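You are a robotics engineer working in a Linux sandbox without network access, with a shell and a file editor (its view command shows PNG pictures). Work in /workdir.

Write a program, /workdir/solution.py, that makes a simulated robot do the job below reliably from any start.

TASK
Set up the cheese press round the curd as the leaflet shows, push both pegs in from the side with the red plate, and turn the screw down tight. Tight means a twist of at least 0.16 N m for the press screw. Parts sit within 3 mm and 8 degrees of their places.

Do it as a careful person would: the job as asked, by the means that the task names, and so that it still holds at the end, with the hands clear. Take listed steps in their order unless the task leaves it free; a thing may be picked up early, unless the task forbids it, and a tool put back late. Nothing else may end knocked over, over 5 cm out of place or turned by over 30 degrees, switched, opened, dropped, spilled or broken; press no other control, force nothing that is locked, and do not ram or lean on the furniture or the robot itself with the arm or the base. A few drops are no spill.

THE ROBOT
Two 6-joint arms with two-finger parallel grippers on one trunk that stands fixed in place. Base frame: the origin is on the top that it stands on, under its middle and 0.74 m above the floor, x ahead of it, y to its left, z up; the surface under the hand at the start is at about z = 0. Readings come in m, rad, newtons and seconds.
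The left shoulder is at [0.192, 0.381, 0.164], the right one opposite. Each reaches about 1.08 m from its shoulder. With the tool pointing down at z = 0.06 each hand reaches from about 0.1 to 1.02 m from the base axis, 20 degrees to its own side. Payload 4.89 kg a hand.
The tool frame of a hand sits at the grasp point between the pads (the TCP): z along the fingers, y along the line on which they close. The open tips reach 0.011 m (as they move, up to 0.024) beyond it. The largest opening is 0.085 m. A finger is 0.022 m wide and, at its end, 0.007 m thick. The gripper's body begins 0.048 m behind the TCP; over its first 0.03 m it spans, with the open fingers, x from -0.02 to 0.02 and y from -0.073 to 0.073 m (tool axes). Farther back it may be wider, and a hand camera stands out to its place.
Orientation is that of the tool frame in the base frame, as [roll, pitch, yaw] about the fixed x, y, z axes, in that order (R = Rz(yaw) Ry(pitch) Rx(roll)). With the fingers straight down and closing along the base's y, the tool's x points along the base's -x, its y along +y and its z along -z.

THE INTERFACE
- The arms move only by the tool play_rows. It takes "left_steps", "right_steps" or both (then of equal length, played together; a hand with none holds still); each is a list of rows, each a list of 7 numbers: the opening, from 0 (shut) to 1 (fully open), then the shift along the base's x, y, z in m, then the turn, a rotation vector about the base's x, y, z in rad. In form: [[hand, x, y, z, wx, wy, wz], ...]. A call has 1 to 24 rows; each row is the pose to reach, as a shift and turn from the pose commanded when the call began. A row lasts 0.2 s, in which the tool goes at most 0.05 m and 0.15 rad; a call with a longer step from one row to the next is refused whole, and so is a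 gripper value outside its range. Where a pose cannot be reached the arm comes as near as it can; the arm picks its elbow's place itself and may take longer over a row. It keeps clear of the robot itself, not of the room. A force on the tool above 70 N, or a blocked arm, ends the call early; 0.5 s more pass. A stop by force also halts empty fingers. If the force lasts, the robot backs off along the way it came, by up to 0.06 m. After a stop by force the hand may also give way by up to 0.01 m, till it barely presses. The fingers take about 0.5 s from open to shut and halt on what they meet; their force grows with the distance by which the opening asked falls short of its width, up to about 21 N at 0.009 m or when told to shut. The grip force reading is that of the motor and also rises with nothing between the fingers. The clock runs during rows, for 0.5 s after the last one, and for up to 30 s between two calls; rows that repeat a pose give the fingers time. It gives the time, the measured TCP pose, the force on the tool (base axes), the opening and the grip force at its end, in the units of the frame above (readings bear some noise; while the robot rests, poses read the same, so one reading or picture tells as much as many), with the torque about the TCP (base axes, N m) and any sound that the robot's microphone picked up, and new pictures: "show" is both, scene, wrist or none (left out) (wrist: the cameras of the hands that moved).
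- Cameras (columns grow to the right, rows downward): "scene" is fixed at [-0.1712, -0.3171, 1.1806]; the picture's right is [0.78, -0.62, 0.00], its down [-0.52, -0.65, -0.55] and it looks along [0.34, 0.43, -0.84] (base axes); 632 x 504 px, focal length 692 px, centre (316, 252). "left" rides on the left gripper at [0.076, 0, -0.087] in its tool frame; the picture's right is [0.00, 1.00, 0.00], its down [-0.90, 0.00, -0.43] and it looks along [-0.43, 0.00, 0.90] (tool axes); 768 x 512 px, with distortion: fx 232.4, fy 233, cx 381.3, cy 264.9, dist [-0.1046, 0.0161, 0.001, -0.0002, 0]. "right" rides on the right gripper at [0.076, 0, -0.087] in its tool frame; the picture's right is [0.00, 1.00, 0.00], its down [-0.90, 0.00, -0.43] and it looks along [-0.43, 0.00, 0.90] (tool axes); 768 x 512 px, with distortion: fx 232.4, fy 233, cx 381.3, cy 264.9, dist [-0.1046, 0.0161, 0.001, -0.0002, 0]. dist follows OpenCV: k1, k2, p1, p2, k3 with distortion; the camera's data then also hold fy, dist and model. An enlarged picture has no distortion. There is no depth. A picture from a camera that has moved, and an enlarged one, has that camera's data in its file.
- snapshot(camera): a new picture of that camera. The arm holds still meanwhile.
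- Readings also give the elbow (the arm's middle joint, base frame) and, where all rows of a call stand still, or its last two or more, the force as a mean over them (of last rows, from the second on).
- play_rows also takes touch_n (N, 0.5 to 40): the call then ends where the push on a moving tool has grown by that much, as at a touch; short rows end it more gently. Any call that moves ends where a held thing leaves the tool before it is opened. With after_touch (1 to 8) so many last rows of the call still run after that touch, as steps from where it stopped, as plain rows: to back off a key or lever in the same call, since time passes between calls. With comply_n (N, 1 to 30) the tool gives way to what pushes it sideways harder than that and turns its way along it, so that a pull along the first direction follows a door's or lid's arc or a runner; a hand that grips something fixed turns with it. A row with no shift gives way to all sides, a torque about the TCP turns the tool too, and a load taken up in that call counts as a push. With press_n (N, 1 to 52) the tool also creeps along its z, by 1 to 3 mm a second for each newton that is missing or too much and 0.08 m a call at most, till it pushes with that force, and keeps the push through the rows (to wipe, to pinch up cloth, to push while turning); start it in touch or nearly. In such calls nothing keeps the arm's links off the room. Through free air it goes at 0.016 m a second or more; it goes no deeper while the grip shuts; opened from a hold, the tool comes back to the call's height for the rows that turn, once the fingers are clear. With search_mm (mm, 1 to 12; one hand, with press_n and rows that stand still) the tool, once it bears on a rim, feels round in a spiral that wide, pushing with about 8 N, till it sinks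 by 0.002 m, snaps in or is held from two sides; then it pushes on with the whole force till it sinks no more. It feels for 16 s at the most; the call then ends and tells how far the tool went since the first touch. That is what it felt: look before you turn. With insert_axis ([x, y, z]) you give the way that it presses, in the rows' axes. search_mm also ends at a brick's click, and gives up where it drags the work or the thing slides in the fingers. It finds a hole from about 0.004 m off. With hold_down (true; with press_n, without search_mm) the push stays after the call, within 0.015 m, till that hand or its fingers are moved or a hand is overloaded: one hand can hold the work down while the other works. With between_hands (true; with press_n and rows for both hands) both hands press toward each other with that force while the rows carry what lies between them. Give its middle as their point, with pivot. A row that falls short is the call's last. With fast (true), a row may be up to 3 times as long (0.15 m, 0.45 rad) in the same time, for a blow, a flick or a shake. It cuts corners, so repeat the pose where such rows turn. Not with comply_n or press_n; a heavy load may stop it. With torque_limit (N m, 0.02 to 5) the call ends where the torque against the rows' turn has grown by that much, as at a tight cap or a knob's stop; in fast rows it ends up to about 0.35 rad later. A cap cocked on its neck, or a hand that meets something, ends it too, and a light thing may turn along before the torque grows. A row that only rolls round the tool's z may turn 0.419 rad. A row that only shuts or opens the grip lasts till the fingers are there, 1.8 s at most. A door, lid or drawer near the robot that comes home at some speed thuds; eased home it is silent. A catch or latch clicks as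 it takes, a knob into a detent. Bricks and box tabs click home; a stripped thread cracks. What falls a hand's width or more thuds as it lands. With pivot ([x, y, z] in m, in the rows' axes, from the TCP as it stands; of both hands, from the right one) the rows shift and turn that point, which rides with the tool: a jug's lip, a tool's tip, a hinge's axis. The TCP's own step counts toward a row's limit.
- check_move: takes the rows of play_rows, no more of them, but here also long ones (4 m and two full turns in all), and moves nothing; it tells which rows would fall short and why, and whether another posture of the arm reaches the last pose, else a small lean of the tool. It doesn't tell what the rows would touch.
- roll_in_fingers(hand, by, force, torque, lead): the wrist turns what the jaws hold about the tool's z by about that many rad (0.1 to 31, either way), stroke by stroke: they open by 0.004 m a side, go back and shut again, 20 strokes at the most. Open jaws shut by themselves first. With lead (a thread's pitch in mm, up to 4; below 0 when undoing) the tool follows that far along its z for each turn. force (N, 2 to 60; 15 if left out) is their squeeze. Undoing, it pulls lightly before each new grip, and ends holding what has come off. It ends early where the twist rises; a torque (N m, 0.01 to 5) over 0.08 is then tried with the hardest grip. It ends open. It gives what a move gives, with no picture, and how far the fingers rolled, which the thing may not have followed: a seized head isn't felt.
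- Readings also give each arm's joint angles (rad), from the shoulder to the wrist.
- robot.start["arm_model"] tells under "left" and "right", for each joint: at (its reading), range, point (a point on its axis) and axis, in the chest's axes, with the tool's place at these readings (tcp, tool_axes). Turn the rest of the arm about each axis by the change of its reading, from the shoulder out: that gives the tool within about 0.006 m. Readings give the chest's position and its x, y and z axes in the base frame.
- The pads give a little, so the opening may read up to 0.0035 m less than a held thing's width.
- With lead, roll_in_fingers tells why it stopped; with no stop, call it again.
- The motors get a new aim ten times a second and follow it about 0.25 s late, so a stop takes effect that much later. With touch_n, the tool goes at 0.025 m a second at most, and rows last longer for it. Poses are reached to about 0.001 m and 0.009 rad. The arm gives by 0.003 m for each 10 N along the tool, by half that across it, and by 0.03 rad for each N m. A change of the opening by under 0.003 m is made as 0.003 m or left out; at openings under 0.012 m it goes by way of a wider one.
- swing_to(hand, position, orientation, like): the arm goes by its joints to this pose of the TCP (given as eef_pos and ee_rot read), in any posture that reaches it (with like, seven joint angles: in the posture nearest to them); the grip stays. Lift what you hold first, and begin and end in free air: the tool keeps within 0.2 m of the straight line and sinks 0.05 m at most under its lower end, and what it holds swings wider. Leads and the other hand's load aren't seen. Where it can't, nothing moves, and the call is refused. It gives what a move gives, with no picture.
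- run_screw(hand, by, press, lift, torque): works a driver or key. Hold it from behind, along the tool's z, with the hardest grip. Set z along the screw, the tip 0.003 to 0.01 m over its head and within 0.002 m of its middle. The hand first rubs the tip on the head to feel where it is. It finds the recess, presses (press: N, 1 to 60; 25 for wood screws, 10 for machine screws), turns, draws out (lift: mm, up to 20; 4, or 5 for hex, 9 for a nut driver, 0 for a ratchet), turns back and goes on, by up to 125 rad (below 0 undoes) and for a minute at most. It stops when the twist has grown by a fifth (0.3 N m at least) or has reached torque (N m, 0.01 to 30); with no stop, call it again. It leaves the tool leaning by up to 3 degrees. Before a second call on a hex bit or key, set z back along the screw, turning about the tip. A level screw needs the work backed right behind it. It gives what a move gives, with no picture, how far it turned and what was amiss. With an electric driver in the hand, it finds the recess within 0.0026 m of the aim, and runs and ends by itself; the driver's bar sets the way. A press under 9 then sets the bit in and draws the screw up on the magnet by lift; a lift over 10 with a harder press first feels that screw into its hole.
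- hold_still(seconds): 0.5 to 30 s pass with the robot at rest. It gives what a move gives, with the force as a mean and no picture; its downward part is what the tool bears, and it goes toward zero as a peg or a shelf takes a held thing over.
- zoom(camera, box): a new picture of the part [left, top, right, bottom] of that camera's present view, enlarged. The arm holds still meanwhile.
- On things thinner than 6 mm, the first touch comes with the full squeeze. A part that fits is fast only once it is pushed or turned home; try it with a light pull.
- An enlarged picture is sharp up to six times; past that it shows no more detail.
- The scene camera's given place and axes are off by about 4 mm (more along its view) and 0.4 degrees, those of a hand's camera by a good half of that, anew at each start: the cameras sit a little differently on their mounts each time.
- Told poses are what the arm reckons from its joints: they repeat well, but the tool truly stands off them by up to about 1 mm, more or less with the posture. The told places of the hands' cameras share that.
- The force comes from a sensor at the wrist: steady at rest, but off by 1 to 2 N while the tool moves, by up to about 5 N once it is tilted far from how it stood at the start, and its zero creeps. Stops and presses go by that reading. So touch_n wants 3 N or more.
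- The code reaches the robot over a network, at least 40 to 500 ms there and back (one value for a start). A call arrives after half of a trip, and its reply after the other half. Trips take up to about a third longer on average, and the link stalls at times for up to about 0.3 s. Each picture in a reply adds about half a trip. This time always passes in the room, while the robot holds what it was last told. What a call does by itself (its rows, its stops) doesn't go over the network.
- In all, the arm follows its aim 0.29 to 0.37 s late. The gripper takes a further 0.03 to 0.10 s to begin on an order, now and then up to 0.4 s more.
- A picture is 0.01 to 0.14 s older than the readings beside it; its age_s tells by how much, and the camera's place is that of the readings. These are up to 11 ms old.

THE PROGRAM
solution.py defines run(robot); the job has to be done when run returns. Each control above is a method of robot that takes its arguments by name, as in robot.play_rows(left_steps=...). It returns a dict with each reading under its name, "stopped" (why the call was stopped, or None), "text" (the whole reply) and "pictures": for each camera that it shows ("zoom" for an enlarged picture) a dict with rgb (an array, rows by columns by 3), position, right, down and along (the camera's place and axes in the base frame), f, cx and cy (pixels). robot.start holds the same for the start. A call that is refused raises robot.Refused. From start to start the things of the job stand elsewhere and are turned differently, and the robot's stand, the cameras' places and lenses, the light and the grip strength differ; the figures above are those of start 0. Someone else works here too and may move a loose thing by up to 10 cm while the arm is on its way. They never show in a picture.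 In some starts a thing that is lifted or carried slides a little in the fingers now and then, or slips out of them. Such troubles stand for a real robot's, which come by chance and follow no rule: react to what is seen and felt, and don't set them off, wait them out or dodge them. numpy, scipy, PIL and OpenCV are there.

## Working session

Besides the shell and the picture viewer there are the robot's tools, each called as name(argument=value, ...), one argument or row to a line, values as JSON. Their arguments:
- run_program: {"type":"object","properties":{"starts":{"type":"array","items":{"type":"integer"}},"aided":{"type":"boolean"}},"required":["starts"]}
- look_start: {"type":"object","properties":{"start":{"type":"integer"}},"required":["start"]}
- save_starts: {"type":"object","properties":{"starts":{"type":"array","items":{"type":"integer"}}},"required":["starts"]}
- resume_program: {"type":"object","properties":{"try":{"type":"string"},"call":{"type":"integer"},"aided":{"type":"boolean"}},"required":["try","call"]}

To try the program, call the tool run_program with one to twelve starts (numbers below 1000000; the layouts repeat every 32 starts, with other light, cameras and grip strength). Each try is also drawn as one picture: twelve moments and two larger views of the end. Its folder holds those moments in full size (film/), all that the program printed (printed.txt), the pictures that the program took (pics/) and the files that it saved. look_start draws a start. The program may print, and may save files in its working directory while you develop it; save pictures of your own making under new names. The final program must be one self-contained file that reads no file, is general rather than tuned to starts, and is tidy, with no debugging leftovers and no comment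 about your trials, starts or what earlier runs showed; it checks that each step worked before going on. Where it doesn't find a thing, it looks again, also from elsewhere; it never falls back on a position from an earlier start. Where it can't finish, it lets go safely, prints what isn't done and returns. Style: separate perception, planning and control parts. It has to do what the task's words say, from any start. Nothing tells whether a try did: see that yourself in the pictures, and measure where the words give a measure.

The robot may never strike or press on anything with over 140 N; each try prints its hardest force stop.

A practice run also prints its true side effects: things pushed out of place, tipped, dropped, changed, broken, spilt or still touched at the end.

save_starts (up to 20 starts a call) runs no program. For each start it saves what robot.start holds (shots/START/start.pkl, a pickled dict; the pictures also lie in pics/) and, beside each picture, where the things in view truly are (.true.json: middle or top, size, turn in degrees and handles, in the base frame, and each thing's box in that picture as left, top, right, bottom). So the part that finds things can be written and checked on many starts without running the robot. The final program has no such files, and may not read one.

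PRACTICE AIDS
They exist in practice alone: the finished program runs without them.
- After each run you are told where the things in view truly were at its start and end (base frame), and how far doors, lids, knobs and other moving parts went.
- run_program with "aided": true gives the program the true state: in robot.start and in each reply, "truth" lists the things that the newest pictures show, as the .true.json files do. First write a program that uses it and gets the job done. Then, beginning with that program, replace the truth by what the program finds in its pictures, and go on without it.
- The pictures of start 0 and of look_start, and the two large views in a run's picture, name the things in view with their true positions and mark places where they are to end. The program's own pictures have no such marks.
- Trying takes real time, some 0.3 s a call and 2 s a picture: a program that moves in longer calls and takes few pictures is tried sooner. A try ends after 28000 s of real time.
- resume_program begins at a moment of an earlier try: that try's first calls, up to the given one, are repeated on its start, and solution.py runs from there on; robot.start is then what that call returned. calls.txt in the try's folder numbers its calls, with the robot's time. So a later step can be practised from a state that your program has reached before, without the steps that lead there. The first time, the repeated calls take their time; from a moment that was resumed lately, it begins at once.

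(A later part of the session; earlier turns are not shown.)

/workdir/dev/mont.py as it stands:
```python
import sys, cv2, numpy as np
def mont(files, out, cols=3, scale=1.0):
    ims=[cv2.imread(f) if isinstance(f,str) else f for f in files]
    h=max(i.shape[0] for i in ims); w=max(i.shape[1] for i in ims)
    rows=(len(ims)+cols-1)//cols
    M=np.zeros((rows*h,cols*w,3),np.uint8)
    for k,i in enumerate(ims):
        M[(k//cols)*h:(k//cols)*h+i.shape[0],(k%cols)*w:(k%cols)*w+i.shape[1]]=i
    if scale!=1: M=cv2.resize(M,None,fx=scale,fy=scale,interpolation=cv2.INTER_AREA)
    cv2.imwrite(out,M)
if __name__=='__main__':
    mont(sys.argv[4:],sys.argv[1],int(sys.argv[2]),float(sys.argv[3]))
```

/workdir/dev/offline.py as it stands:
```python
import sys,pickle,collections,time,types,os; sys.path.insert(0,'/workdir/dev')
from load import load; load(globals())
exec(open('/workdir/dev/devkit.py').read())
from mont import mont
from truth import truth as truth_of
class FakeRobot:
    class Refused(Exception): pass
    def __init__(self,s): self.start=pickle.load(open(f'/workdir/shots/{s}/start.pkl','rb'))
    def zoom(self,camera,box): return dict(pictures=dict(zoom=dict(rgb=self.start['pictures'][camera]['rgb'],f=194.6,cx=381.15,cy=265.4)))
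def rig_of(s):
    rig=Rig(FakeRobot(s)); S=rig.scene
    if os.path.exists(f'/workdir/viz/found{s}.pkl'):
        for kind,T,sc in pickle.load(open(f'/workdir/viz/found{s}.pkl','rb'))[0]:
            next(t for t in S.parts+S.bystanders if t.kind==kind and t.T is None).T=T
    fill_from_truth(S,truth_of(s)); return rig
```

run_program(
  starts=[194,196,198,199,201,202,204,205],
)

```text
start 194: the program ran to its end; ended at 1466 s after 678 calls; force stops 0; side effects: none; picture: runs/055_start194/film.png
truly, at the start (base frame, m): cheese press base middle [0.349, 0.012, 0.021], turned 91.0 degrees; press post middle [0.181, -0.185, 0.096], turned 175.0 degrees; locking peg middle [0.315, -0.348, 0.006], turned -2.0 degrees; press post middle [0.592, -0.237, 0.096], turned 13.0 degrees; locking peg middle [0.252, -0.197, 0.006], turned 58.0 degrees; whey dish middle [0.144, 0.274, 0.012], turned 128.0 degrees; drainer middle [0.319, 0.472, 0.009], turned -74.0 degrees; round curd middle [0.273, 0.362, 0.018], turned 87.0 degrees; mould hoop middle [0.432, 0.228, 0.026], turned 36.0 degrees; follower middle [0.355, -0.174, 0.017], turned -59.0 degrees; pressure block middle [0.247, -0.261, 0.013], turned 96.0 degrees; cross beam middle [0.181, 0.024, 0.015], turned -100.0 degrees; press screw middle [0.406, -0.338, 0.016], turned -146.0 degrees; leaflet middle [0.61, 0.028, 0.133], turned -89.0 degrees; gingerbread man middle [0.46, -0.445, 0.045], turned -90.0 degrees; door gable middle [0.475, -0.575, 0.059], turned -90.0 degrees
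truly, at the end (base frame, m): cheese press base middle [0.348, 0.012, 0.021], turned 91.0 degrees; press post middle [0.35, -0.076, 0.107], turned -89.0 degrees; locking peg middle [0.351, 0.1, 0.182], turned 91.0 degrees; press post middle [0.347, 0.1, 0.107], turned 91.0 degrees; locking peg middle [0.354, -0.076, 0.182], turned 91.0 degrees; whey dish middle [0.349, 0.012, 0.048], turned 129.0 degrees; drainer middle [0.35, 0.012, 0.049], turned -148.0 degrees; round curd middle [0.35, 0.012, 0.063], turned 27.0 degrees; mould hoop middle [0.349, 0.012, 0.071], turned 22.0 degrees; follower middle [0.349, 0.012, 0.097], turned -43.0 degrees; pressure block middle [0.348, 0.012, 0.115], turned 140.0 degrees; cross beam middle [0.348, 0.012, 0.169], turned -89.0 degrees; press screw middle [0.348, 0.012, 0.173], turned -111.0 degrees; door gable middle [0.475, -0.575, 0.059], turned -90.0 degrees; side wall middle [0.375, -0.575, 0.038], turned -90.0 degrees; garden board middle [0.38, -0.815, 0.011], turned -90.0 degrees
trouble: the peg does not seem to sit right
trouble: the peg can't be brought to its place as it is held
trouble: the peg slipped out of the left hand
trouble: the left hand's grip was unsteady
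the press is set up, pegged and tight

start 196: the program ran to its end; ended at 1198 s after 573 calls; force stops 0; side effects: none; picture: runs/055_start196/film.png
truly, at the start (base frame, m): cheese press base middle [0.352, 0.019, 0.021], turned -98.0 degrees; press post middle [0.104, -0.24, 0.014], turned -154.0 degrees; locking peg middle [0.068, -0.113, 0.006], turned -75.0 degrees; press post middle [0.592, -0.245, 0.096], turned 164.0 degrees; locking peg middle [0.562, -0.31, 0.006], turned -15.0 degrees; whey dish middle [0.093, 0.2, 0.012], turned 116.0 degrees; drainer middle [0.255, 0.383, 0.009], turned 35.0 degrees; round curd middle [0.245, 0.264, 0.018], turned 140.0 degrees; mould hoop middle [0.113, -0.032, 0.026], turned 129.0 degrees; follower middle [0.291, -0.169, 0.017], turned 112.0 degrees; pressure block middle [0.267, -0.253, 0.013], turned 43.0 degrees; cross beam middle [0.23, 0.015, 0.015], turned -90.0 degrees; press screw middle [0.355, -0.372, 0.016], turned -162.0 degrees; leaflet middle [0.599, 0.082, 0.133], turned -84.0 degrees; gingerbread man middle [0.46, -0.445, 0.045], turned -90.0 degrees; post holder middle [0.445, -0.24, 0.017], turned -90.0 degrees
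truly, at the end (base frame, m): cheese press base middle [0.352, 0.019, 0.021], turned -98.0 degrees; press post middle [0.365, 0.106, 0.107], turned 81.0 degrees; locking peg middle [0.335, -0.068, 0.182], turned -98.0 degrees; press post middle [0.339, -0.069, 0.107], turned -99.0 degrees; locking peg middle [0.361, 0.106, 0.182], turned -97.0 degrees; whey dish middle [0.353, 0.018, 0.048], turned 139.0 degrees; drainer middle [0.353, 0.018, 0.049], turned -18.0 degrees; round curd middle [0.353, 0.019, 0.063], turned 118.0 degrees; mould hoop middle [0.352, 0.018, 0.071], turned 145.0 degrees; follower middle [0.352, 0.019, 0.097], turned 134.0 degrees; pressure block middle [0.352, 0.019, 0.115], turned 79.0 degrees; cross beam middle [0.352, 0.018, 0.169], turned -99.0 degrees; press screw middle [0.352, 0.018, 0.173], turned -151.0 degrees; door gable middle [0.475, -0.575, 0.059], turned -90.0 degrees; side wall middle [0.375, -0.575, 0.038], turned -90.0 degrees; garden board middle [0.38, -0.815, 0.011], turned -90.0 degrees
trouble: the beam slipped out of the right hand
trouble: the peg slipped out of the right hand
the press is set up, pegged and tight

start 198: the program ran to its end; ended at 1432 s after 672 calls; force stops 0; side effects: none; picture: runs/055_start198/film.png
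truly, at the start (base frame, m): cheese press base middle [0.339, 0.014, 0.021], turned -91.0 degrees; press post middle [0.297, -0.171, 0.096], turned -4.0 degrees; locking peg middle [0.349, -0.207, 0.007], turned 16.0 degrees; press post middle [0.14, -0.2, 0.096], turned -24.0 degrees; locking peg middle [0.353, -0.376, 0.006], turned 121.0 degrees; whey dish middle [0.145, 0.224, 0.012], turned 101.0 degrees; drainer middle [0.249, 0.362, 0.009], turned 104.0 degrees; round curd middle [0.385, 0.435, 0.018], turned -180.0 degrees; mould hoop middle [0.381, 0.228, 0.026], turned 29.0 degrees; follower middle [0.173, -0.353, 0.017], turned 94.0 degrees; pressure block middle [0.456, -0.108, 0.013], turned -80.0 degrees; cross beam middle [0.143, 0.009, 0.015], turned -66.0 degrees; press screw middle [0.466, 0.089, 0.016], turned 72.0 degrees; leaflet middle [0.624, 0.052, 0.133], turned -89.0 degrees; post holder middle [0.445, -0.24, 0.017], turned -90.0 degrees; gingerbread man middle [0.46, -0.445, 0.045], turned -90.0 degrees
truly, at the end (base frame, m): cheese press base middle [0.339, 0.014, 0.021], turned -91.0 degrees; press post middle [0.337, -0.074, 0.107], turned 89.0 degrees; locking peg middle [0.334, -0.074, 0.182], turned -91.0 degrees; press post middle [0.34, 0.102, 0.107], turned 89.0 degrees; locking peg middle [0.337, 0.102, 0.182], turned -91.0 degrees; whey dish middle [0.339, 0.014, 0.048], turned 116.0 degrees; drainer middle [0.339, 0.014, 0.049], turned 43.0 degrees; round curd middle [0.339, 0.014, 0.063], turned 119.0 degrees; mould hoop middle [0.339, 0.014, 0.071], turned -7.0 degrees; follower middle [0.339, 0.015, 0.097], turned 138.0 degrees; pressure block middle [0.339, 0.015, 0.115], turned -66.0 degrees; cross beam middle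 [0.339, 0.014, 0.169], turned -91.0 degrees; press screw middle [0.339, 0.014, 0.173], turned 124.0 degrees; door gable middle [0.475, -0.575, 0.059], turned -90.0 degrees; side wall middle [0.375, -0.575, 0.038], turned -90.0 degrees; garden board middle [0.38, -0.815, 0.011], turned -90.0 degrees
trouble: the dish slipped out of the right hand
trouble: the post slipped out of the right hand
trouble: the beam slipped out of the right hand
the press is set up, pegged and tight

start 199: the program ran to its end; ended at 1209 s after 531 calls; force stops 0; side effects: none; picture: runs/055_start199/film.png
truly, at the start (base frame, m): cheese press base middle [0.368, 0.017, 0.021], turned -87.0 degrees; press post middle [0.381, -0.247, 0.096], turned 0.0 degrees; locking peg middle [0.175, -0.217, 0.006], turned -151.0 degrees; press post middle [0.483, -0.071, 0.096], turned 132.0 degrees; locking peg middle [0.315, -0.249, 0.006], turned 56.0 degrees; whey dish middle [0.291, 0.228, 0.012], turned -90.0 degrees; drainer middle [0.164, 0.252, 0.009], turned -145.0 degrees; round curd middle [0.438, 0.213, 0.018], turned 53.0 degrees; mould hoop middle [0.301, 0.457, 0.026], turned 136.0 degrees; follower middle [0.335, -0.159, 0.017], turned 17.0 degrees; pressure block middle [0.44, -0.373, 0.013], turned 154.0 degrees; cross beam middle [0.241, -0.071, 0.015], turned 86.0 degrees; press screw middle [0.035, -0.177, 0.016], turned -81.0 degrees; leaflet middle [0.627, 0.066, 0.133], turned -90.0 degrees; post holder middle [0.445, -0.24, 0.017], turned -90.0 degrees; gingerbread man middle [0.46, -0.445, 0.045], turned -90.0 degrees
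truly, at the end (base frame, m): cheese press base middle [0.368, 0.017, 0.021], turned -86.0 degrees; press post middle [0.374, -0.071, 0.107], turned 93.0 degrees; locking peg middle [0.37, -0.071, 0.182], turned -85.0 degrees; press post middle [0.363, 0.105, 0.107], turned 93.0 degrees; locking peg middle [0.36, 0.105, 0.182], turned -87.0 degrees; whey dish middle [0.369, 0.017, 0.048], turned -101.0 degrees; drainer middle [0.369, 0.017, 0.049], turned -156.0 degrees; round curd middle [0.369, 0.017, 0.063], turned 43.0 degrees; mould hoop middle [0.369, 0.017, 0.071], turned 44.0 degrees; follower middle [0.369, 0.017, 0.097], turned 35.0 degrees; pressure block middle [0.369, 0.017, 0.115], turned 173.0 degrees; cross beam middle [0.368, 0.017, 0.169], turned 93.0 degrees; press screw middle [0.368, 0.017, 0.173], turned -153.0 degrees; door gable middle [0.475, -0.575, 0.059], turned -90.0 degrees; side wall middle [0.375, -0.575, 0.038], turned -90.0 degrees; garden board middle [0.38, -0.815, 0.011], turned -90.0 degrees
the press is set up, pegged and tight

start 201: the program ran to its end; ended at 2005 s after 631 calls; force stops 0; side effects: none; picture: runs/055_start201/film.png
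truly, at the start (base frame, m): cheese press base middle [0.367, 0.013, 0.021], turned 98.0 degrees; press post middle [0.367, -0.33, 0.096], turned 55.0 degrees; locking peg middle [0.272, -0.138, 0.006], turned -7.0 degrees; press post middle [0.158, -0.138, 0.025], turned -44.0 degrees; locking peg middle [0.373, -0.26, 0.006], turned -48.0 degrees; drainer middle [0.261, 0.443, 0.009], turned 68.0 degrees; round curd middle [0.291, 0.31, 0.018], turned 54.0 degrees; mould hoop middle [0.419, 0.228, 0.026], turned -81.0 degrees; follower middle [0.279, -0.191, 0.017], turned 159.0 degrees; pressure block middle [0.167, -0.213, 0.013], turned -20.0 degrees; cross beam middle [0.22, 0.029, 0.015], turned -94.0 degrees; press screw middle [0.391, -0.171, 0.016], turned -12.0 degrees; leaflet middle [0.624, 0.077, 0.133], turned -89.0 degrees; gingerbread man middle [0.46, -0.445, 0.045], turned -90.0 degrees; yellow lollipop middle [0.355, -0.457, 0.037], turned -90.0 degrees; post holder middle [0.451, -0.233, 0.017], turned -83.0 degrees
truly, at the end (base frame, m): cheese press base middle [0.367, 0.013, 0.021], turned 98.0 degrees; press post middle [0.378, -0.074, 0.107], turned 98.0 degrees; locking peg middle [0.358, 0.1, 0.182], turned 98.0 degrees; press post middle [0.355, 0.1, 0.107], turned -82.0 degrees; locking peg middle [0.445, 0.022, 0.007], turned -176.0 degrees; whey dish middle [0.367, 0.013, 0.048], turned 155.0 degrees; drainer middle [0.368, 0.012, 0.049], turned 30.0 degrees; round curd middle [0.368, 0.012, 0.063], turned 17.0 degrees; mould hoop middle [0.367, 0.013, 0.071], turned -104.0 degrees; follower middle [0.367, 0.013, 0.097], turned -179.0 degrees; pressure block middle [0.367, 0.013, 0.115], turned -27.0 degrees; cross beam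 middle [0.367, 0.013, 0.169], turned -82.0 degrees; press screw middle [0.391, -0.171, 0.016], turned -12.0 degrees; door gable middle [0.475, -0.575, 0.059], turned -90.0 degrees; side wall middle [0.375, -0.575, 0.038], turned -90.0 degrees; garden board middle [0.38, -0.815, 0.011], turned -90.0 degrees
trouble: the left arm found no free route
trouble: the left arm found no free route
trouble: the peg slipped out of the right hand
trouble: the peg slipped out of the right hand
trouble: no way was found to take the peg where it lay
trouble: no way was found to take the peg where it lay
trouble: no way was found to take the peg where it lay
trouble: no way was found to take the peg where it lay
trouble: no way was found to take the peg where it lay
trouble: no way was found to take the peg where it lay
trouble: no way was found to take the peg where it lay
trouble: no way was found to take the peg where it lay
trouble: no way was found to take the peg where it lay
trouble: no way was found to take the peg where it lay
trouble: no way was found to take the peg where it lay
trouble: no way was found to take the peg where it lay
trouble: no way was found to take the peg where it lay
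trouble: no way was found to take the peg where it lay
trouble: no way was found to take the peg where it lay
trouble: no way was found to take the peg where it lay
trouble: no way was found to take the peg where it lay
trouble: no way was found to take the peg where it lay
trouble: no way was found to take the peg where it lay
giving up: no way was found to take the peg where it lay
not done: the peg is not fitted; the screw is not fitted; the screw is not tight

start 202: the program ran to its end; ended at 1066 s after 534 calls; force stops 0; side effects: none; picture: runs/055_start202/film.png
truly, at the start (base frame, m): cheese press base middle [0.382, 0.021, 0.021], turned -59.0 degrees; press post middle [0.193, -0.201, 0.096], turned 113.0 degrees; locking peg middle [0.346, -0.341, 0.006], turned -30.0 degrees; press post middle [0.382, -0.244, 0.096], turned -109.0 degrees; locking peg middle [0.201, -0.293, 0.006], turned -88.0 degrees; whey dish middle [0.172, 0.231, 0.012], turned -171.0 degrees; drainer middle [0.203, 0.355, 0.009], turned -82.0 degrees; round curd middle [0.527, 0.32, 0.018], turned -18.0 degrees; mould hoop middle [0.313, 0.257, 0.026], turned 91.0 degrees; follower middle [0.207, -0.134, 0.017], turned -100.0 degrees; pressure block middle [0.555, -0.225, 0.013], turned 116.0 degrees; cross beam middle [0.099, -0.028, 0.015], turned 78.0 degrees; press screw middle [0.347, -0.173, 0.016], turned 89.0 degrees; leaflet middle [0.619, 0.055, 0.133], turned -90.0 degrees; curd saucer middle [0.41, 0.335, 0.004], turned -90.0 degrees; post holder middle [0.445, -0.24, 0.017], turned -90.0 degrees
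truly, at the end (base frame, m): cheese press base middle [0.382, 0.021, 0.021], turned -59.0 degrees; press post middle [0.428, -0.055, 0.107], turned 121.0 degrees; locking peg middle [0.424, -0.057, 0.182], turned -59.0 degrees; press post middle [0.337, 0.096, 0.107], turned -59.0 degrees; locking peg middle [0.333, 0.094, 0.182], turned -58.0 degrees; whey dish middle [0.383, 0.021, 0.048], turned 159.0 degrees; drainer middle [0.383, 0.021, 0.049], turned -111.0 degrees; round curd middle [0.383, 0.02, 0.063], turned -63.0 degrees; mould hoop middle [0.382, 0.021, 0.071], turned 63.0 degrees; follower middle [0.382, 0.021, 0.097], turned -69.0 degrees; pressure block middle [0.382, 0.021, 0.115], turned 116.0 degrees; cross beam middle [0.383, 0.02, 0.169], turned 121.0 degrees; press screw middle [0.383, 0.02, 0.173], turned 126.0 degrees; door gable middle [0.475, -0.575, 0.059], turned -90.0 degrees; side wall middle [0.375, -0.575, 0.038], turned -90.0 degrees; garden board middle [0.38, -0.815, 0.011], turned -90.0 degrees
the press is set up, pegged and tight

start 204: the program ran to its end; ended at 1422 s after 591 calls; force stops 0; side effects: none; picture: runs/055_start204/film.png
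truly, at the start (base frame, m): cheese press base middle [0.382, -0.046, 0.021], turned -98.0 degrees; press post middle [0.088, -0.11, 0.096], turned 8.0 degrees; locking peg middle [0.54, -0.316, 0.006], turned 103.0 degrees; press post middle [0.23, -0.175, 0.015], turned 51.0 degrees; locking peg middle [0.24, -0.125, 0.007], turned -179.0 degrees; whey dish middle [0.263, 0.215, 0.012], turned -84.0 degrees; drainer middle [0.28, 0.389, 0.009], turned -116.0 degrees; round curd middle [0.458, 0.225, 0.018], turned -69.0 degrees; mould hoop middle [0.426, 0.131, 0.026], turned -4.0 degrees; follower middle [0.045, -0.297, 0.017], turned -3.0 degrees; pressure block middle [0.235, -0.036, 0.013], turned 119.0 degrees; cross beam middle [0.162, 0.096, 0.015], turned -92.0 degrees; press screw middle [0.165, -0.184, 0.016], turned 5.0 degrees; gingerbread man middle [0.46, -0.495, 0.045], turned -90.0 degrees; leaflet middle [0.619, 0.005, 0.133], turned -90.0 degrees; yellow lollipop middle [0.355, -0.507, 0.037], turned -90.0 degrees
truly, at the end (base frame, m): cheese press base middle [0.382, -0.046, 0.021], turned -98.0 degrees; press post middle [0.37, -0.133, 0.107], turned 82.0 degrees; locking peg middle [0.366, -0.133, 0.182], turned -98.0 degrees; press post middle [0.394, 0.041, 0.107], turned -98.0 degrees; locking peg middle [0.391, 0.041, 0.182], turned -98.0 degrees; whey dish middle [0.383, -0.046, 0.048], turned -116.0 degrees; drainer middle [0.382, -0.045, 0.049], turned 176.0 degrees; round curd middle [0.382, -0.046, 0.063], turned -110.0 degrees; mould hoop middle [0.382, -0.045, 0.071], turned -10.0 degrees; follower middle [0.382, -0.046, 0.097], turned -40.0 degrees; pressure block middle [0.383, -0.046, 0.115], turned 111.0 degrees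; cross beam middle [0.382, -0.046, 0.169], turned -98.0 degrees; press screw middle [0.382, -0.046, 0.173], turned 143.0 degrees; door gable middle [0.475, -0.625, 0.059], turned -90.0 degrees; side wall middle [0.375, -0.625, 0.038], turned -90.0 degrees; wall rack middle [0.425, -0.625, 0.009], turned -90.0 degrees
trouble: the dish slipped out of the left hand
trouble: the dish slipped out of the right hand
trouble: the left arm could not go all the way
the press is set up, pegged and tight

start 205: the program ran to its end; ended at 929 s after 308 calls; force stops 0; side effects: none; picture: runs/055_start205/film.png
truly, at the start (base frame, m): cheese press base middle [0.355, 0.115, 0.021], turned -90.0 degrees; press post middle [0.276, -0.112, 0.096], turned 83.0 degrees; locking peg middle [0.164, 0.033, 0.006], turned 36.0 degrees; press post middle [0.184, -0.068, 0.096], turned 81.0 degrees; whey dish middle [0.079, 0.264, 0.012], turned 5.0 degrees; drainer middle [0.221, 0.316, 0.009], turned 62.0 degrees; round curd middle [0.582, 0.464, 0.018], turned 128.0 degrees; mould hoop middle [0.386, 0.32, 0.026], turned 0.0 degrees; follower middle [0.18, 0.15, 0.017], turned 163.0 degrees; pressure block middle [0.191, -0.159, 0.013], turned 103.0 degrees; cross beam middle [0.251, 0.068, 0.015], turned -90.0 degrees; press screw middle [0.467, 0.128, 0.016], turned 113.0 degrees; curd saucer middle [0.41, 0.435, 0.004], turned -90.0 degrees; post holder middle [0.445, -0.14, 0.017], turned -90.0 degrees; leaflet middle [0.619, 0.155, 0.133], turned -90.0 degrees; peg rest middle [0.26, -0.24, 0.007], turned -90.0 degrees
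truly, at the end (base frame, m): cheese press base middle [0.355, 0.115, 0.021], turned -90.0 degrees; press post middle [0.276, -0.112, 0.096], turned 83.0 degrees; locking peg middle [0.164, 0.033, 0.006], turned 36.0 degrees; press post middle [0.184, -0.068, 0.096], turned 81.0 degrees; locking peg middle [0.644, -0.21, 0.006], turned -63.0 degrees; whey dish middle [0.355, 0.115, 0.048], turned 62.0 degrees; drainer middle [0.356, 0.115, 0.049], turned 32.0 degrees; round curd middle [0.355, 0.115, 0.063], turned 83.0 degrees; mould hoop middle [0.355, 0.116, 0.071], turned -15.0 degrees; follower middle [0.179, 0.149, 0.017], turned 162.0 degrees; pressure block middle [0.191, -0.159, 0.013], turned 103.0 degrees; cross beam middle [0.251, 0.068, 0.015], turned -90.0 degrees; press screw middle [0.467, 0.128, 0.016], turned 113.0 degrees; leaflet middle [0.618, -0.715, 0.133], turned -90.0 degrees; garden board middle [0.38, -0.715, 0.011], turned -90.0 degrees; sugar stick middle [0.224, -0.715, 0.015], turned 0.0 degrees
trouble: the follower slipped out of the right hand
trouble: no way was found to take the follower where it lay
trouble: no way was found to take the follower where it lay
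trouble: no way was found to take the follower where it lay
trouble: no way was found to take the follower where it lay
trouble: no way was found to take the follower where it lay
trouble: no way was found to take the follower where it lay
trouble: no way was found to take the follower where it lay
trouble: no way was found to take the follower where it lay
trouble: no way was found to take the follower where it lay
trouble: no way was found to take the follower where it lay
giving up: no way was found to take the follower where it lay
not done: the follower is not fitted; the block is not fitted; the post is not fitted; the post is not fitted; the beam is not fitted; the peg is not fitted; the peg is not fitted; the screw is not fitted; the screw is not tight
```

```bash
cd /workdir; cp -r src /tmp/src_v2; ls runs/055_start205/pics | grep png | tail -40 | tr '\n' ' '; echo; tail -75 runs/055_start205/calls.txt | tr '\n' ';'; wc -l src/*.py
```

```text
235_zoom.png 238_zoom.png 240_zoom.png 243_zoom.png 247_zoom.png 249_zoom.png 253_zoom.png 257_zoom.png 259_zoom.png 261_zoom.png 266_zoom.png 269_zoom.png 272_zoom.png 274_zoom.png 278_zoom.png 281_zoom.png 284_zoom.png 286_zoom.png 290_zoom.png 293_zoom.png 296_zoom.png 298_zoom.png 302_zoom.png 305_zoom.png 308_zoom.png 310_zoom.png 314_zoom.png 317_zoom.png 320_zoom.png 322_zoom.png 326_zoom.png 329_zoom.png 332_zoom.png 334_zoom.png 338_zoom.png 341_zoom.png 344_zoom.png 346_zoom.png 350_zoom.png 353_zoom.png 
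234 597.9 s zoom;235 603.5 s play_rows;236 608.8 s play_rows;237 610.3 s play_rows;238 610.5 s zoom;239 616.1 s play_rows;240 620.9 s play_rows;241 621.1 s zoom;242 644.3 s play_rows;243 644.5 s zoom;244 647.1 s play_rows;245 647.3 s zoom;246 653.0 s play_rows;247 658.2 s play_rows;248 659.9 s play_rows;249 660.1 s zoom;250 665.7 s play_rows;251 670.5 s play_rows;252 670.7 s zoom;253 692.9 s play_rows;254 693.1 s zoom;255 695.7 s play_rows;256 695.9 s zoom;257 701.5 s play_rows;258 706.7 s play_rows;259 708.4 s play_rows;260 708.6 s zoom;261 714.1 s play_rows;262 719.0 s play_rows;263 719.1 s zoom;264 740.8 s play_rows;265 741.0 s zoom;266 743.6 s play_rows;267 743.8 s zoom;268 749.5 s play_rows;269 754.8 s play_rows;270 756.4 s play_rows;271 756.6 s zoom;272 762.2 s play_rows;273 767.0 s play_rows;274 767.2 s zoom;275 787.9 s play_rows;276 788.0 s zoom;277 790.7 s play_rows;278 790.9 s zoom;279 796.4 s play_rows;280 801.7 s play_rows;281 803.3 s play_rows;282 803.5 s zoom;283 809.0 s play_rows;284 813.9 s play_rows;285 814.1 s zoom;286 834.6 s play_rows;287 834.8 s zoom;288 837.4 s play_rows;289 837.6 s zoom;290 843.2 s play_rows;291 848.4 s play_rows;292 850.1 s play_rows;293 850.3 s zoom;294 855.6 s play_rows;295 860.7 s play_rows;296 860.9 s zoom;297 881.0 s play_rows;298 881.2 s zoom;299 883.9 s play_rows;300 884.0 s zoom;301 889.5 s play_rows;302 894.9 s play_rows;303 896.6 s play_rows;304 896.8 s zoom;305 902.3 s play_rows;306 907.2 s play_rows;307 907.4 s zoom;308 928.5 s play_rows;    12 src/00_head.py
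    87 src/10_geometry.py
   302 src/20_solids.py
   105 src/22_robot_shapes.py
   133 src/24_parts.py
   243 src/30_camera.py
   282 src/34_finder.py
   306 src/40_scene.py
    86 src/50_kinematics.py
   143 src/52_routes.py
    91 src/54_grasps.py
   128 src/55_places.py
   252 src/56_transfers.py
   269 src/60_arm.py
   173 src/70_looking.py
   351 src/80_skills.py
   146 src/90_main.py
  3109 total
```

View /workdir/runs/055_start205/film.png

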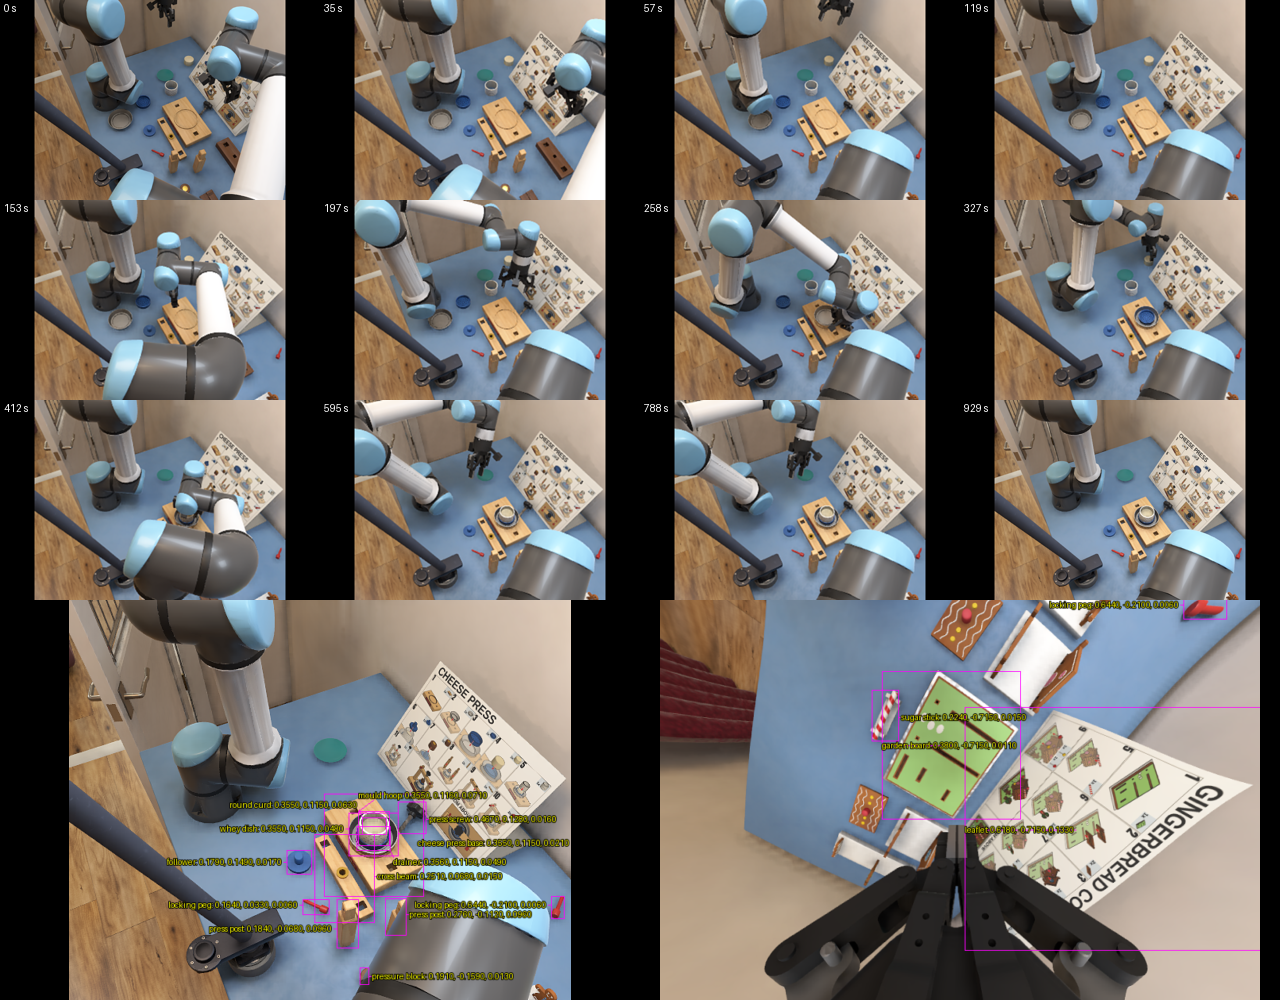

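```bash
cd /workdir && sed -n 170,235p runs/055_start205/calls.txt | tr '\n' ';'; ls runs/055_start205/pics | grep png | tail -62 | head -26 | tr '\n' ' '; python dev/mont.py /tmp/m.png 4 0.45 $(ls runs/055_start205/pics/*.png | tail -52 | head -16); cat dev/spy.py; cat dev/replay.py
```

```text
170 394.6 s play_rows;171 394.8 s zoom;172 396.8 s play_rows;173 399.2 s play_rows;174 399.4 s zoom;175 399.7 s zoom;176 402.9 s play_rows;177 403.1 s zoom;178 403.4 s zoom;179 406.6 s play_rows;180 411.7 s play_rows;181 413.2 s play_rows;182 414.9 s play_rows;183 416.9 s play_rows;184 418.8 s play_rows;185 419.0 s zoom;186 422.0 s play_rows;187 424.1 s play_rows;188 424.3 s zoom;189 426.2 s play_rows;190 426.4 s zoom;191 427.9 s play_rows;192 430.8 s play_rows;193 432.4 s play_rows;194 434.3 s play_rows;195 436.0 s play_rows;196 436.2 s zoom;197 437.9 s play_rows;198 439.4 s play_rows;199 443.9 s play_rows;200 444.1 s zoom;201 450.1 s play_rows;202 452.6 s play_rows;203 452.8 s zoom;204 454.8 s play_rows;205 455.0 s zoom;206 457.5 s play_rows;207 457.7 s zoom;208 493.0 s play_rows;209 496.6 s play_rows;210 496.9 s zoom;211 499.5 s play_rows;212 499.7 s zoom;213 505.2 s play_rows;214 510.5 s play_rows;215 512.2 s play_rows;216 512.4 s zoom;217 517.9 s play_rows;218 522.8 s play_rows;219 522.9 s zoom;220 546.0 s play_rows;221 546.2 s zoom;222 548.9 s play_rows;223 549.1 s zoom;224 554.6 s play_rows;225 559.9 s play_rows;226 561.6 s play_rows;227 561.7 s zoom;228 567.3 s play_rows;229 572.2 s play_rows;230 572.3 s zoom;231 594.9 s play_rows;232 595.0 s zoom;233 597.7 s play_rows;234 597.9 s zoom;235 603.5 s play_rows;153_zoom.png 160_zoom.png 164_zoom.png 167_zoom.png 173_zoom.png 178_zoom.png 179_zoom.png 181_zoom.png 182_zoom.png 188_zoom.png 194_zoom.png 196_zoom.png 197_zoom.png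 204_zoom.png 207_zoom.png 208_zoom.png 210_zoom.png 211_zoom.png 219_zoom.png 222_zoom.png 224_zoom.png 231_zoom.png 235_zoom.png 238_zoom.png 240_zoom.png 243_zoom.png # ---- development logging (never part of the final program)
import pickle, sys, time, traceback
exec(open('/workdir/dev/devkit.py').read())
SPY = dict(n=0, truth=[], rig=None, looks=[], quiet=0)
RESUME = globals().get('RESUME')
def log(*a, **k):
    rig = SPY['rig']
    with open('log.txt', 'a') as f: print(f"[{SPY['n']} {rig.state['clock'] if rig else 0:.0f}s c{time.process_time():.0f}]", *a, file=f, **k)
class Counted:
    def __init__(self, robot): self.__dict__.update(robot=robot, Refused=robot.Refused, start=robot.start)
    def __getattr__(self, name):
        f = getattr(self.robot, name)
        def g(**kw):
            SPY['n'] += 1; r = f(**kw)
            if r.get('truth'): SPY['truth'] = r['truth']
            if r.get('stopped') and 'as much as' not in r['stopped']: log('  STOP', name, r['stopped'][:150])
            if name == 'play_rows' and 'short' in r['text']: log('  TEXT', r['text'][max(r['text'].index('short') - 30, 0):][:130].replace('\n', ' '))
            for k in r:
                if 'sound' in k or 'heard' in k: log('  SOUND', r[k])
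            return r
        return g
def snap(rig):
    S = rig.scene; things = S.parts + S.bystanders
    return dict(state={k: v for k, v in rig.state.items() if k not in ('pictures', 'truth')}, edge=S.left_edge,
                things=[(t.T, t.held, t.fitted, t.side) for t in things],
                arms=[dict(cal=a.camera.calibrated, corr=a.camera.correction, aim=a.aim, opening=a.opening, table=np.median(np.vstack(a.camera.samples), 0),
                           load=a.load and (things.index(a.load.thing), a.load.T)) for a in rig.arms])
def restore(rig, ck):
    S = rig.scene; things = S.parts + S.bystanders; S.left_edge = ck['edge']
    for t, v in zip(things, ck['things']): t.T, t.held, t.fitted, t.side = v
    for a, c in zip(rig.arms, ck['arms']):
        a.camera.correction = c['corr']; a.camera.calibrated = c.get('cal', True); a.aim = c['aim']; a.opening = c['opening']; a.camera.samples = [np.tile(c['table'], (50000, 1))]
        a.load = c['load'] and Load(things[c['load'][0]], c['load'][1])
    if ck.get('heights') is not None: S.set_clutter(ck["heights"], [])
def err(kind, T):
    c = [np.array(t['centre']) - apply(T, BODIES[kind].middle) for t in SPY['truth'] if ALL.get(t['name']) == kind]
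    return 'e' + str(np.round(-min(c, key=np.linalg.norm) * 1000, 1)) if c else ''
def hook(owner, name, before=None, after=None):
    f = owner[name] if isinstance(owner, dict) else getattr(owner, name)
    def g(*a, **k):
        x = before(*a, **k) if before else None
        r = f(*a, **k)
        if after: after(r, x, *a, **k)
        return r
    owner.__setitem__(name, g) if isinstance(owner, dict) else setattr(owner, name, g)
G = globals(); mm = lambda v: np.round(np.asarray(v) * 1000, 1)
def _look(v, x, arm, *a, **k):
    if a and a[0] is not None and not SPY['quiet'] and v.shows(v.project(a[0])).mean() < 0.95: log(f'    look covers {v.shows(v.project(a[0])).mean():.2f} f{v.lens[0,0]:.0f}')
    SPY['looks'].append(dict(n=SPY['n'], arm=arm.name, lens=v.lens, truth=SPY['truth'], **snap(arm.rig)))
    with open('looks.pkl', 'ab') as f: pickle.dump(SPY['looks'][-1], f)
hook(Arm, 'look', after=_look)
def _refit(r, T0, S, t, views, *a, **k):
    if not SPY['quiet'] or r < 0.7: log(f'    refit {t.kind} {r:.2f} v{len(views)} d{mm(t.middle - apply(T0, t.body.middle))} r{mm(np.linalg.norm(rotvec_between(T0, t.T))):.0f}', err(t.kind, t.T))
hook(Scene, 'refit', lambda S, t, *a, **k: t.T, _refit)
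def _held(r, x, kind, T, tool, *a):
    T = T[0]; m = BODIES[kind].middle; log(f'    held {kind} {r.score:.2f} d{mm((apply(r.T, m) - apply(T, m)) @ tool[:3, :3])} r{np.round(rotvec_between(T, r.T) @ tool[:3, :3] * 1000)}', err(kind, r.T))
hook(G, 'fit_held', after=_held)
def _found(r, x, *a, **k):
    if r or not SPY['quiet']: log('    found', *[f'{s.kind} {s.score:.2f} {np.round(apply(s.T, BODIES[s.kind].middle)[:2], 2)}' for s in r], sep=' | ')
hook(G, 'find_things', after=_found)
def quiet(d): SPY['quiet'] += d
for name in ('explore', 'look_again'): hook(G, name, lambda *a: quiet(1), lambda *a: quiet(-1))
for name in ('look_again', 'search_table', 'set_aside', 'push_home', 'tighten'):
    hook(G, name, lambda *a, name=name: log('--', name, np.round(a[1], 3) if name == 'look_again' else ''))
for name in ('relocate', 'relocate_press'): hook(Scene, name, after=lambda r, x, *a, name=name, **k: log('   ', name, r))
hook(Scene, 'calibrate', after=lambda r, x, S, cam, name, views: log('  calibrate', name, r, len(views), mm(cam.correction[:3, 3]), mm(rotvec_between(np.eye(4), cam.correction))))
hook(G, 'red_plate_seen', after=lambda r, x, *a: log(f'  red {r:.2f}'))
hook(G, 'plan_step', after=lambda P, x, rig, kind, failed: log('==', kind, P and f'{P.thing.kind} {P.arm.name} cost {P.cost:.2f} g{P.grasp.cost:.2f} w{P.grasp.width*1000:.0f}/{P.grasp.gap*1000:.0f} tilt {np.degrees(np.arccos(-P.tool[2,2].clip(-1,1))):.0f} side {P.place.side} at {np.round(P.thing.middle,3)} park {P.parking[0]:.1f}'))
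def _go(r, x, arm, T, *a, **k):
    if 'touch_n' in k and (r or k['touch_n'] < 10): log(f"    go touch {k['touch_n']} -> {r} off{mm(arm.tool[:3, 3] - T[:3, 3])} F{arm.reading('force')} gap {arm.gap*1000:.1f}")
hook(Arm, 'go', after=_go)
hook(Arm, 'grip', after=lambda r, x, arm, o: o in (0, CURD_GAP) and log(f"    grip gap {arm.gap*1000:.1f} f{arm.reading('grasp_force')}"))
hook(Arm, 'play', after=lambda r, x, arm, poses, **k: (r == 'fell short' and log('  SHORT', mm(arm.tool[:3, 3] - poses[-1][:3, 3]), np.round(arm.joints, 2)),
     SPY.get('wind') and (r or abs(arm.reading('moment')[2]) > 0.07) and log(f"    wind q{arm.joints[5]:.2f} m{arm.reading('moment')[2]:.2f} gap {arm.gap*1000:.1f}")))
hook(G, 'wind', lambda *a: SPY.update(wind=1), lambda *a: SPY.update(wind=0))
hook(G, 'push_in', after=lambda r, x, arm, place, *a: log('  pushed', arm.load.thing.kind, mm(misfit(arm.load.thing.kind, arm.tool @ arm.load.T, place))))
def _seat(S, part): return [mm(misfit(part.kind, part.T, p)) for p in open_places(S, part.kind)]
hook(G, 'seat', _seat, lambda r, x, S, part: min(abs(m[0]) + m[1] for m in x) < 30 and log('  seat', part.kind, r, min(x, key=lambda m: m[1])))
hook(G, 'check_peg', after=lambda r, x, arm, peg: log('  peg gap', mm(peg_gap(arm.rig.scene, peg))))
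hook(G, 'check_screw', after=lambda r, x, arm, s: log('  screw gap', mm(screw_gap(arm.rig.scene)), err('screw', s.T)))
hook(Job, 'note', lambda job, t: (SPY.update(quiet=0), log('TROUBLE', t), 'worked out' in str(t) and log(traceback.format_exc())))
def _ck(job):
    if job.explored and not any(a.load for a in job.rig.arms):
        pickle.dump(dict(snap(job.rig), heights=job.scene.heights, doubtful=job.doubtful, tight=job.tight), open(f"ck{SPY['n']:04d}.pkl", 'wb'))
hook(Job, 'recover', _ck)
_run, _explore, _Job = run, explore, Job
def run(robot):
    r = Counted(robot)
    if RESUME:
        ck = pickle.load(open(f'/workdir/runs/{RESUME[0]}/ck{RESUME[1]:04d}.pkl', 'rb')); SPY['n'] = RESUME[1]
        r.start = {**ck['state'], **robot.start, 'pictures': pickle.load(open('/workdir/shots/0/start.pkl', 'rb'))['pictures']}
    def job_of(rig):
        SPY['rig'] = rig; job = _Job(rig)
        if RESUME: restore(rig, ck); job.doubtful, job.tight, job.explored = ck['doubtful'], ck['tight'], True
        return job
    G['Job'] = job_of
    _run(r); log('END')
def _centred(r, x, arm):
    log('  centred', mm(x), '->', mm(((arm.tool @ arm.load.T)[:3, 3] - arm.rig.scene.base.T[:3, 3])[:2]))
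hook(G, 'centre_mould', lambda arm: ((arm.tool @ arm.load.T)[:3, 3] - arm.rig.scene.base.T[:3, 3])[:2], _centred)
# load a spied run: R=Run('024_start7'); R.at(n) -> (rig, view) for the look made at call n
exec(open('/workdir/dev/offline.py').read())
import glob, json
class Run:
    def __init__(self,name):
        self.dir='/workdir/runs/'+name; self.looks=[]
        with open(self.dir+'/looks.pkl','rb') as f:
            while True:
                try: self.looks.append(pickle.load(f))
                except EOFError: break
        pics=sorted(glob.glob(self.dir+'/pics/*_zoom.png'),key=lambda p:int(os.path.basename(p).split('_')[0]))[2*(int(name[:3])<29):]
        for l,p in zip(self.looks,pics): l['pic']=p
        self.by={l['n']:l for l in self.looks}
        s=int(name.split('start')[1].split('_')[0]); self.rig=Rig(FakeRobot(s if s<20 else 0)); self.cks=sorted(glob.glob(self.dir+'/ck*.pkl'))
    def restore(self,ck):
        rig=self.rig; S=rig.scene; things=S.parts+S.bystanders; S.left_edge=ck['edge']; rig.state.update(ck['state'])
        for t,v in zip(things,ck['things']): t.T,t.held,t.fitted,t.side=v
        for a,c in zip(rig.arms,ck['arms']):
            a.camera.correction=c['corr']; a.camera.calibrated=c.get('cal',True); a.aim=c['aim']; a.opening=c['opening']; a.camera.samples=[np.tile(c['table'],(5,1))]
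            a.load=c['load'] and Load(things[c['load'][0]],c['load'][1])
        if ck.get('heights') is not None: S.set_clutter(ck["heights"], [])
        return rig
    def ck(self,n): return self.restore(pickle.load(open(f'{self.dir}/ck{n:04d}.pkl','rb')))
    def view(self,n):
        l=self.by[n]; self.restore(l); self.arm=arm=next(a for a in self.rig.arms if a.name==l['arm']); K=l['lens']
        self.truth=l['truth']
        v=arm.view(dict(rgb=cv2.imread(l['pic'])[...,::-1],f=K[0,0],cx=K[0,2]+0.5,cy=K[1,2]+0.5)); v.tints; return v
    def views(self,*ns): return [self.view(n) for n in ns]
    def between(self,a,b): return [n for n in self.by if a<=n<=b]
    def err(self,kind,T):
        c=[np.array(t['centre'])-apply(T,BODIES[kind].middle) for t in self.truth if ALL.get(t['name'])==kind]
        return np.round(-min(c,key=np.linalg.norm)*1000,1) if c else None
mm=lambda v: np.round(np.asarray(v)*1000,1)
```

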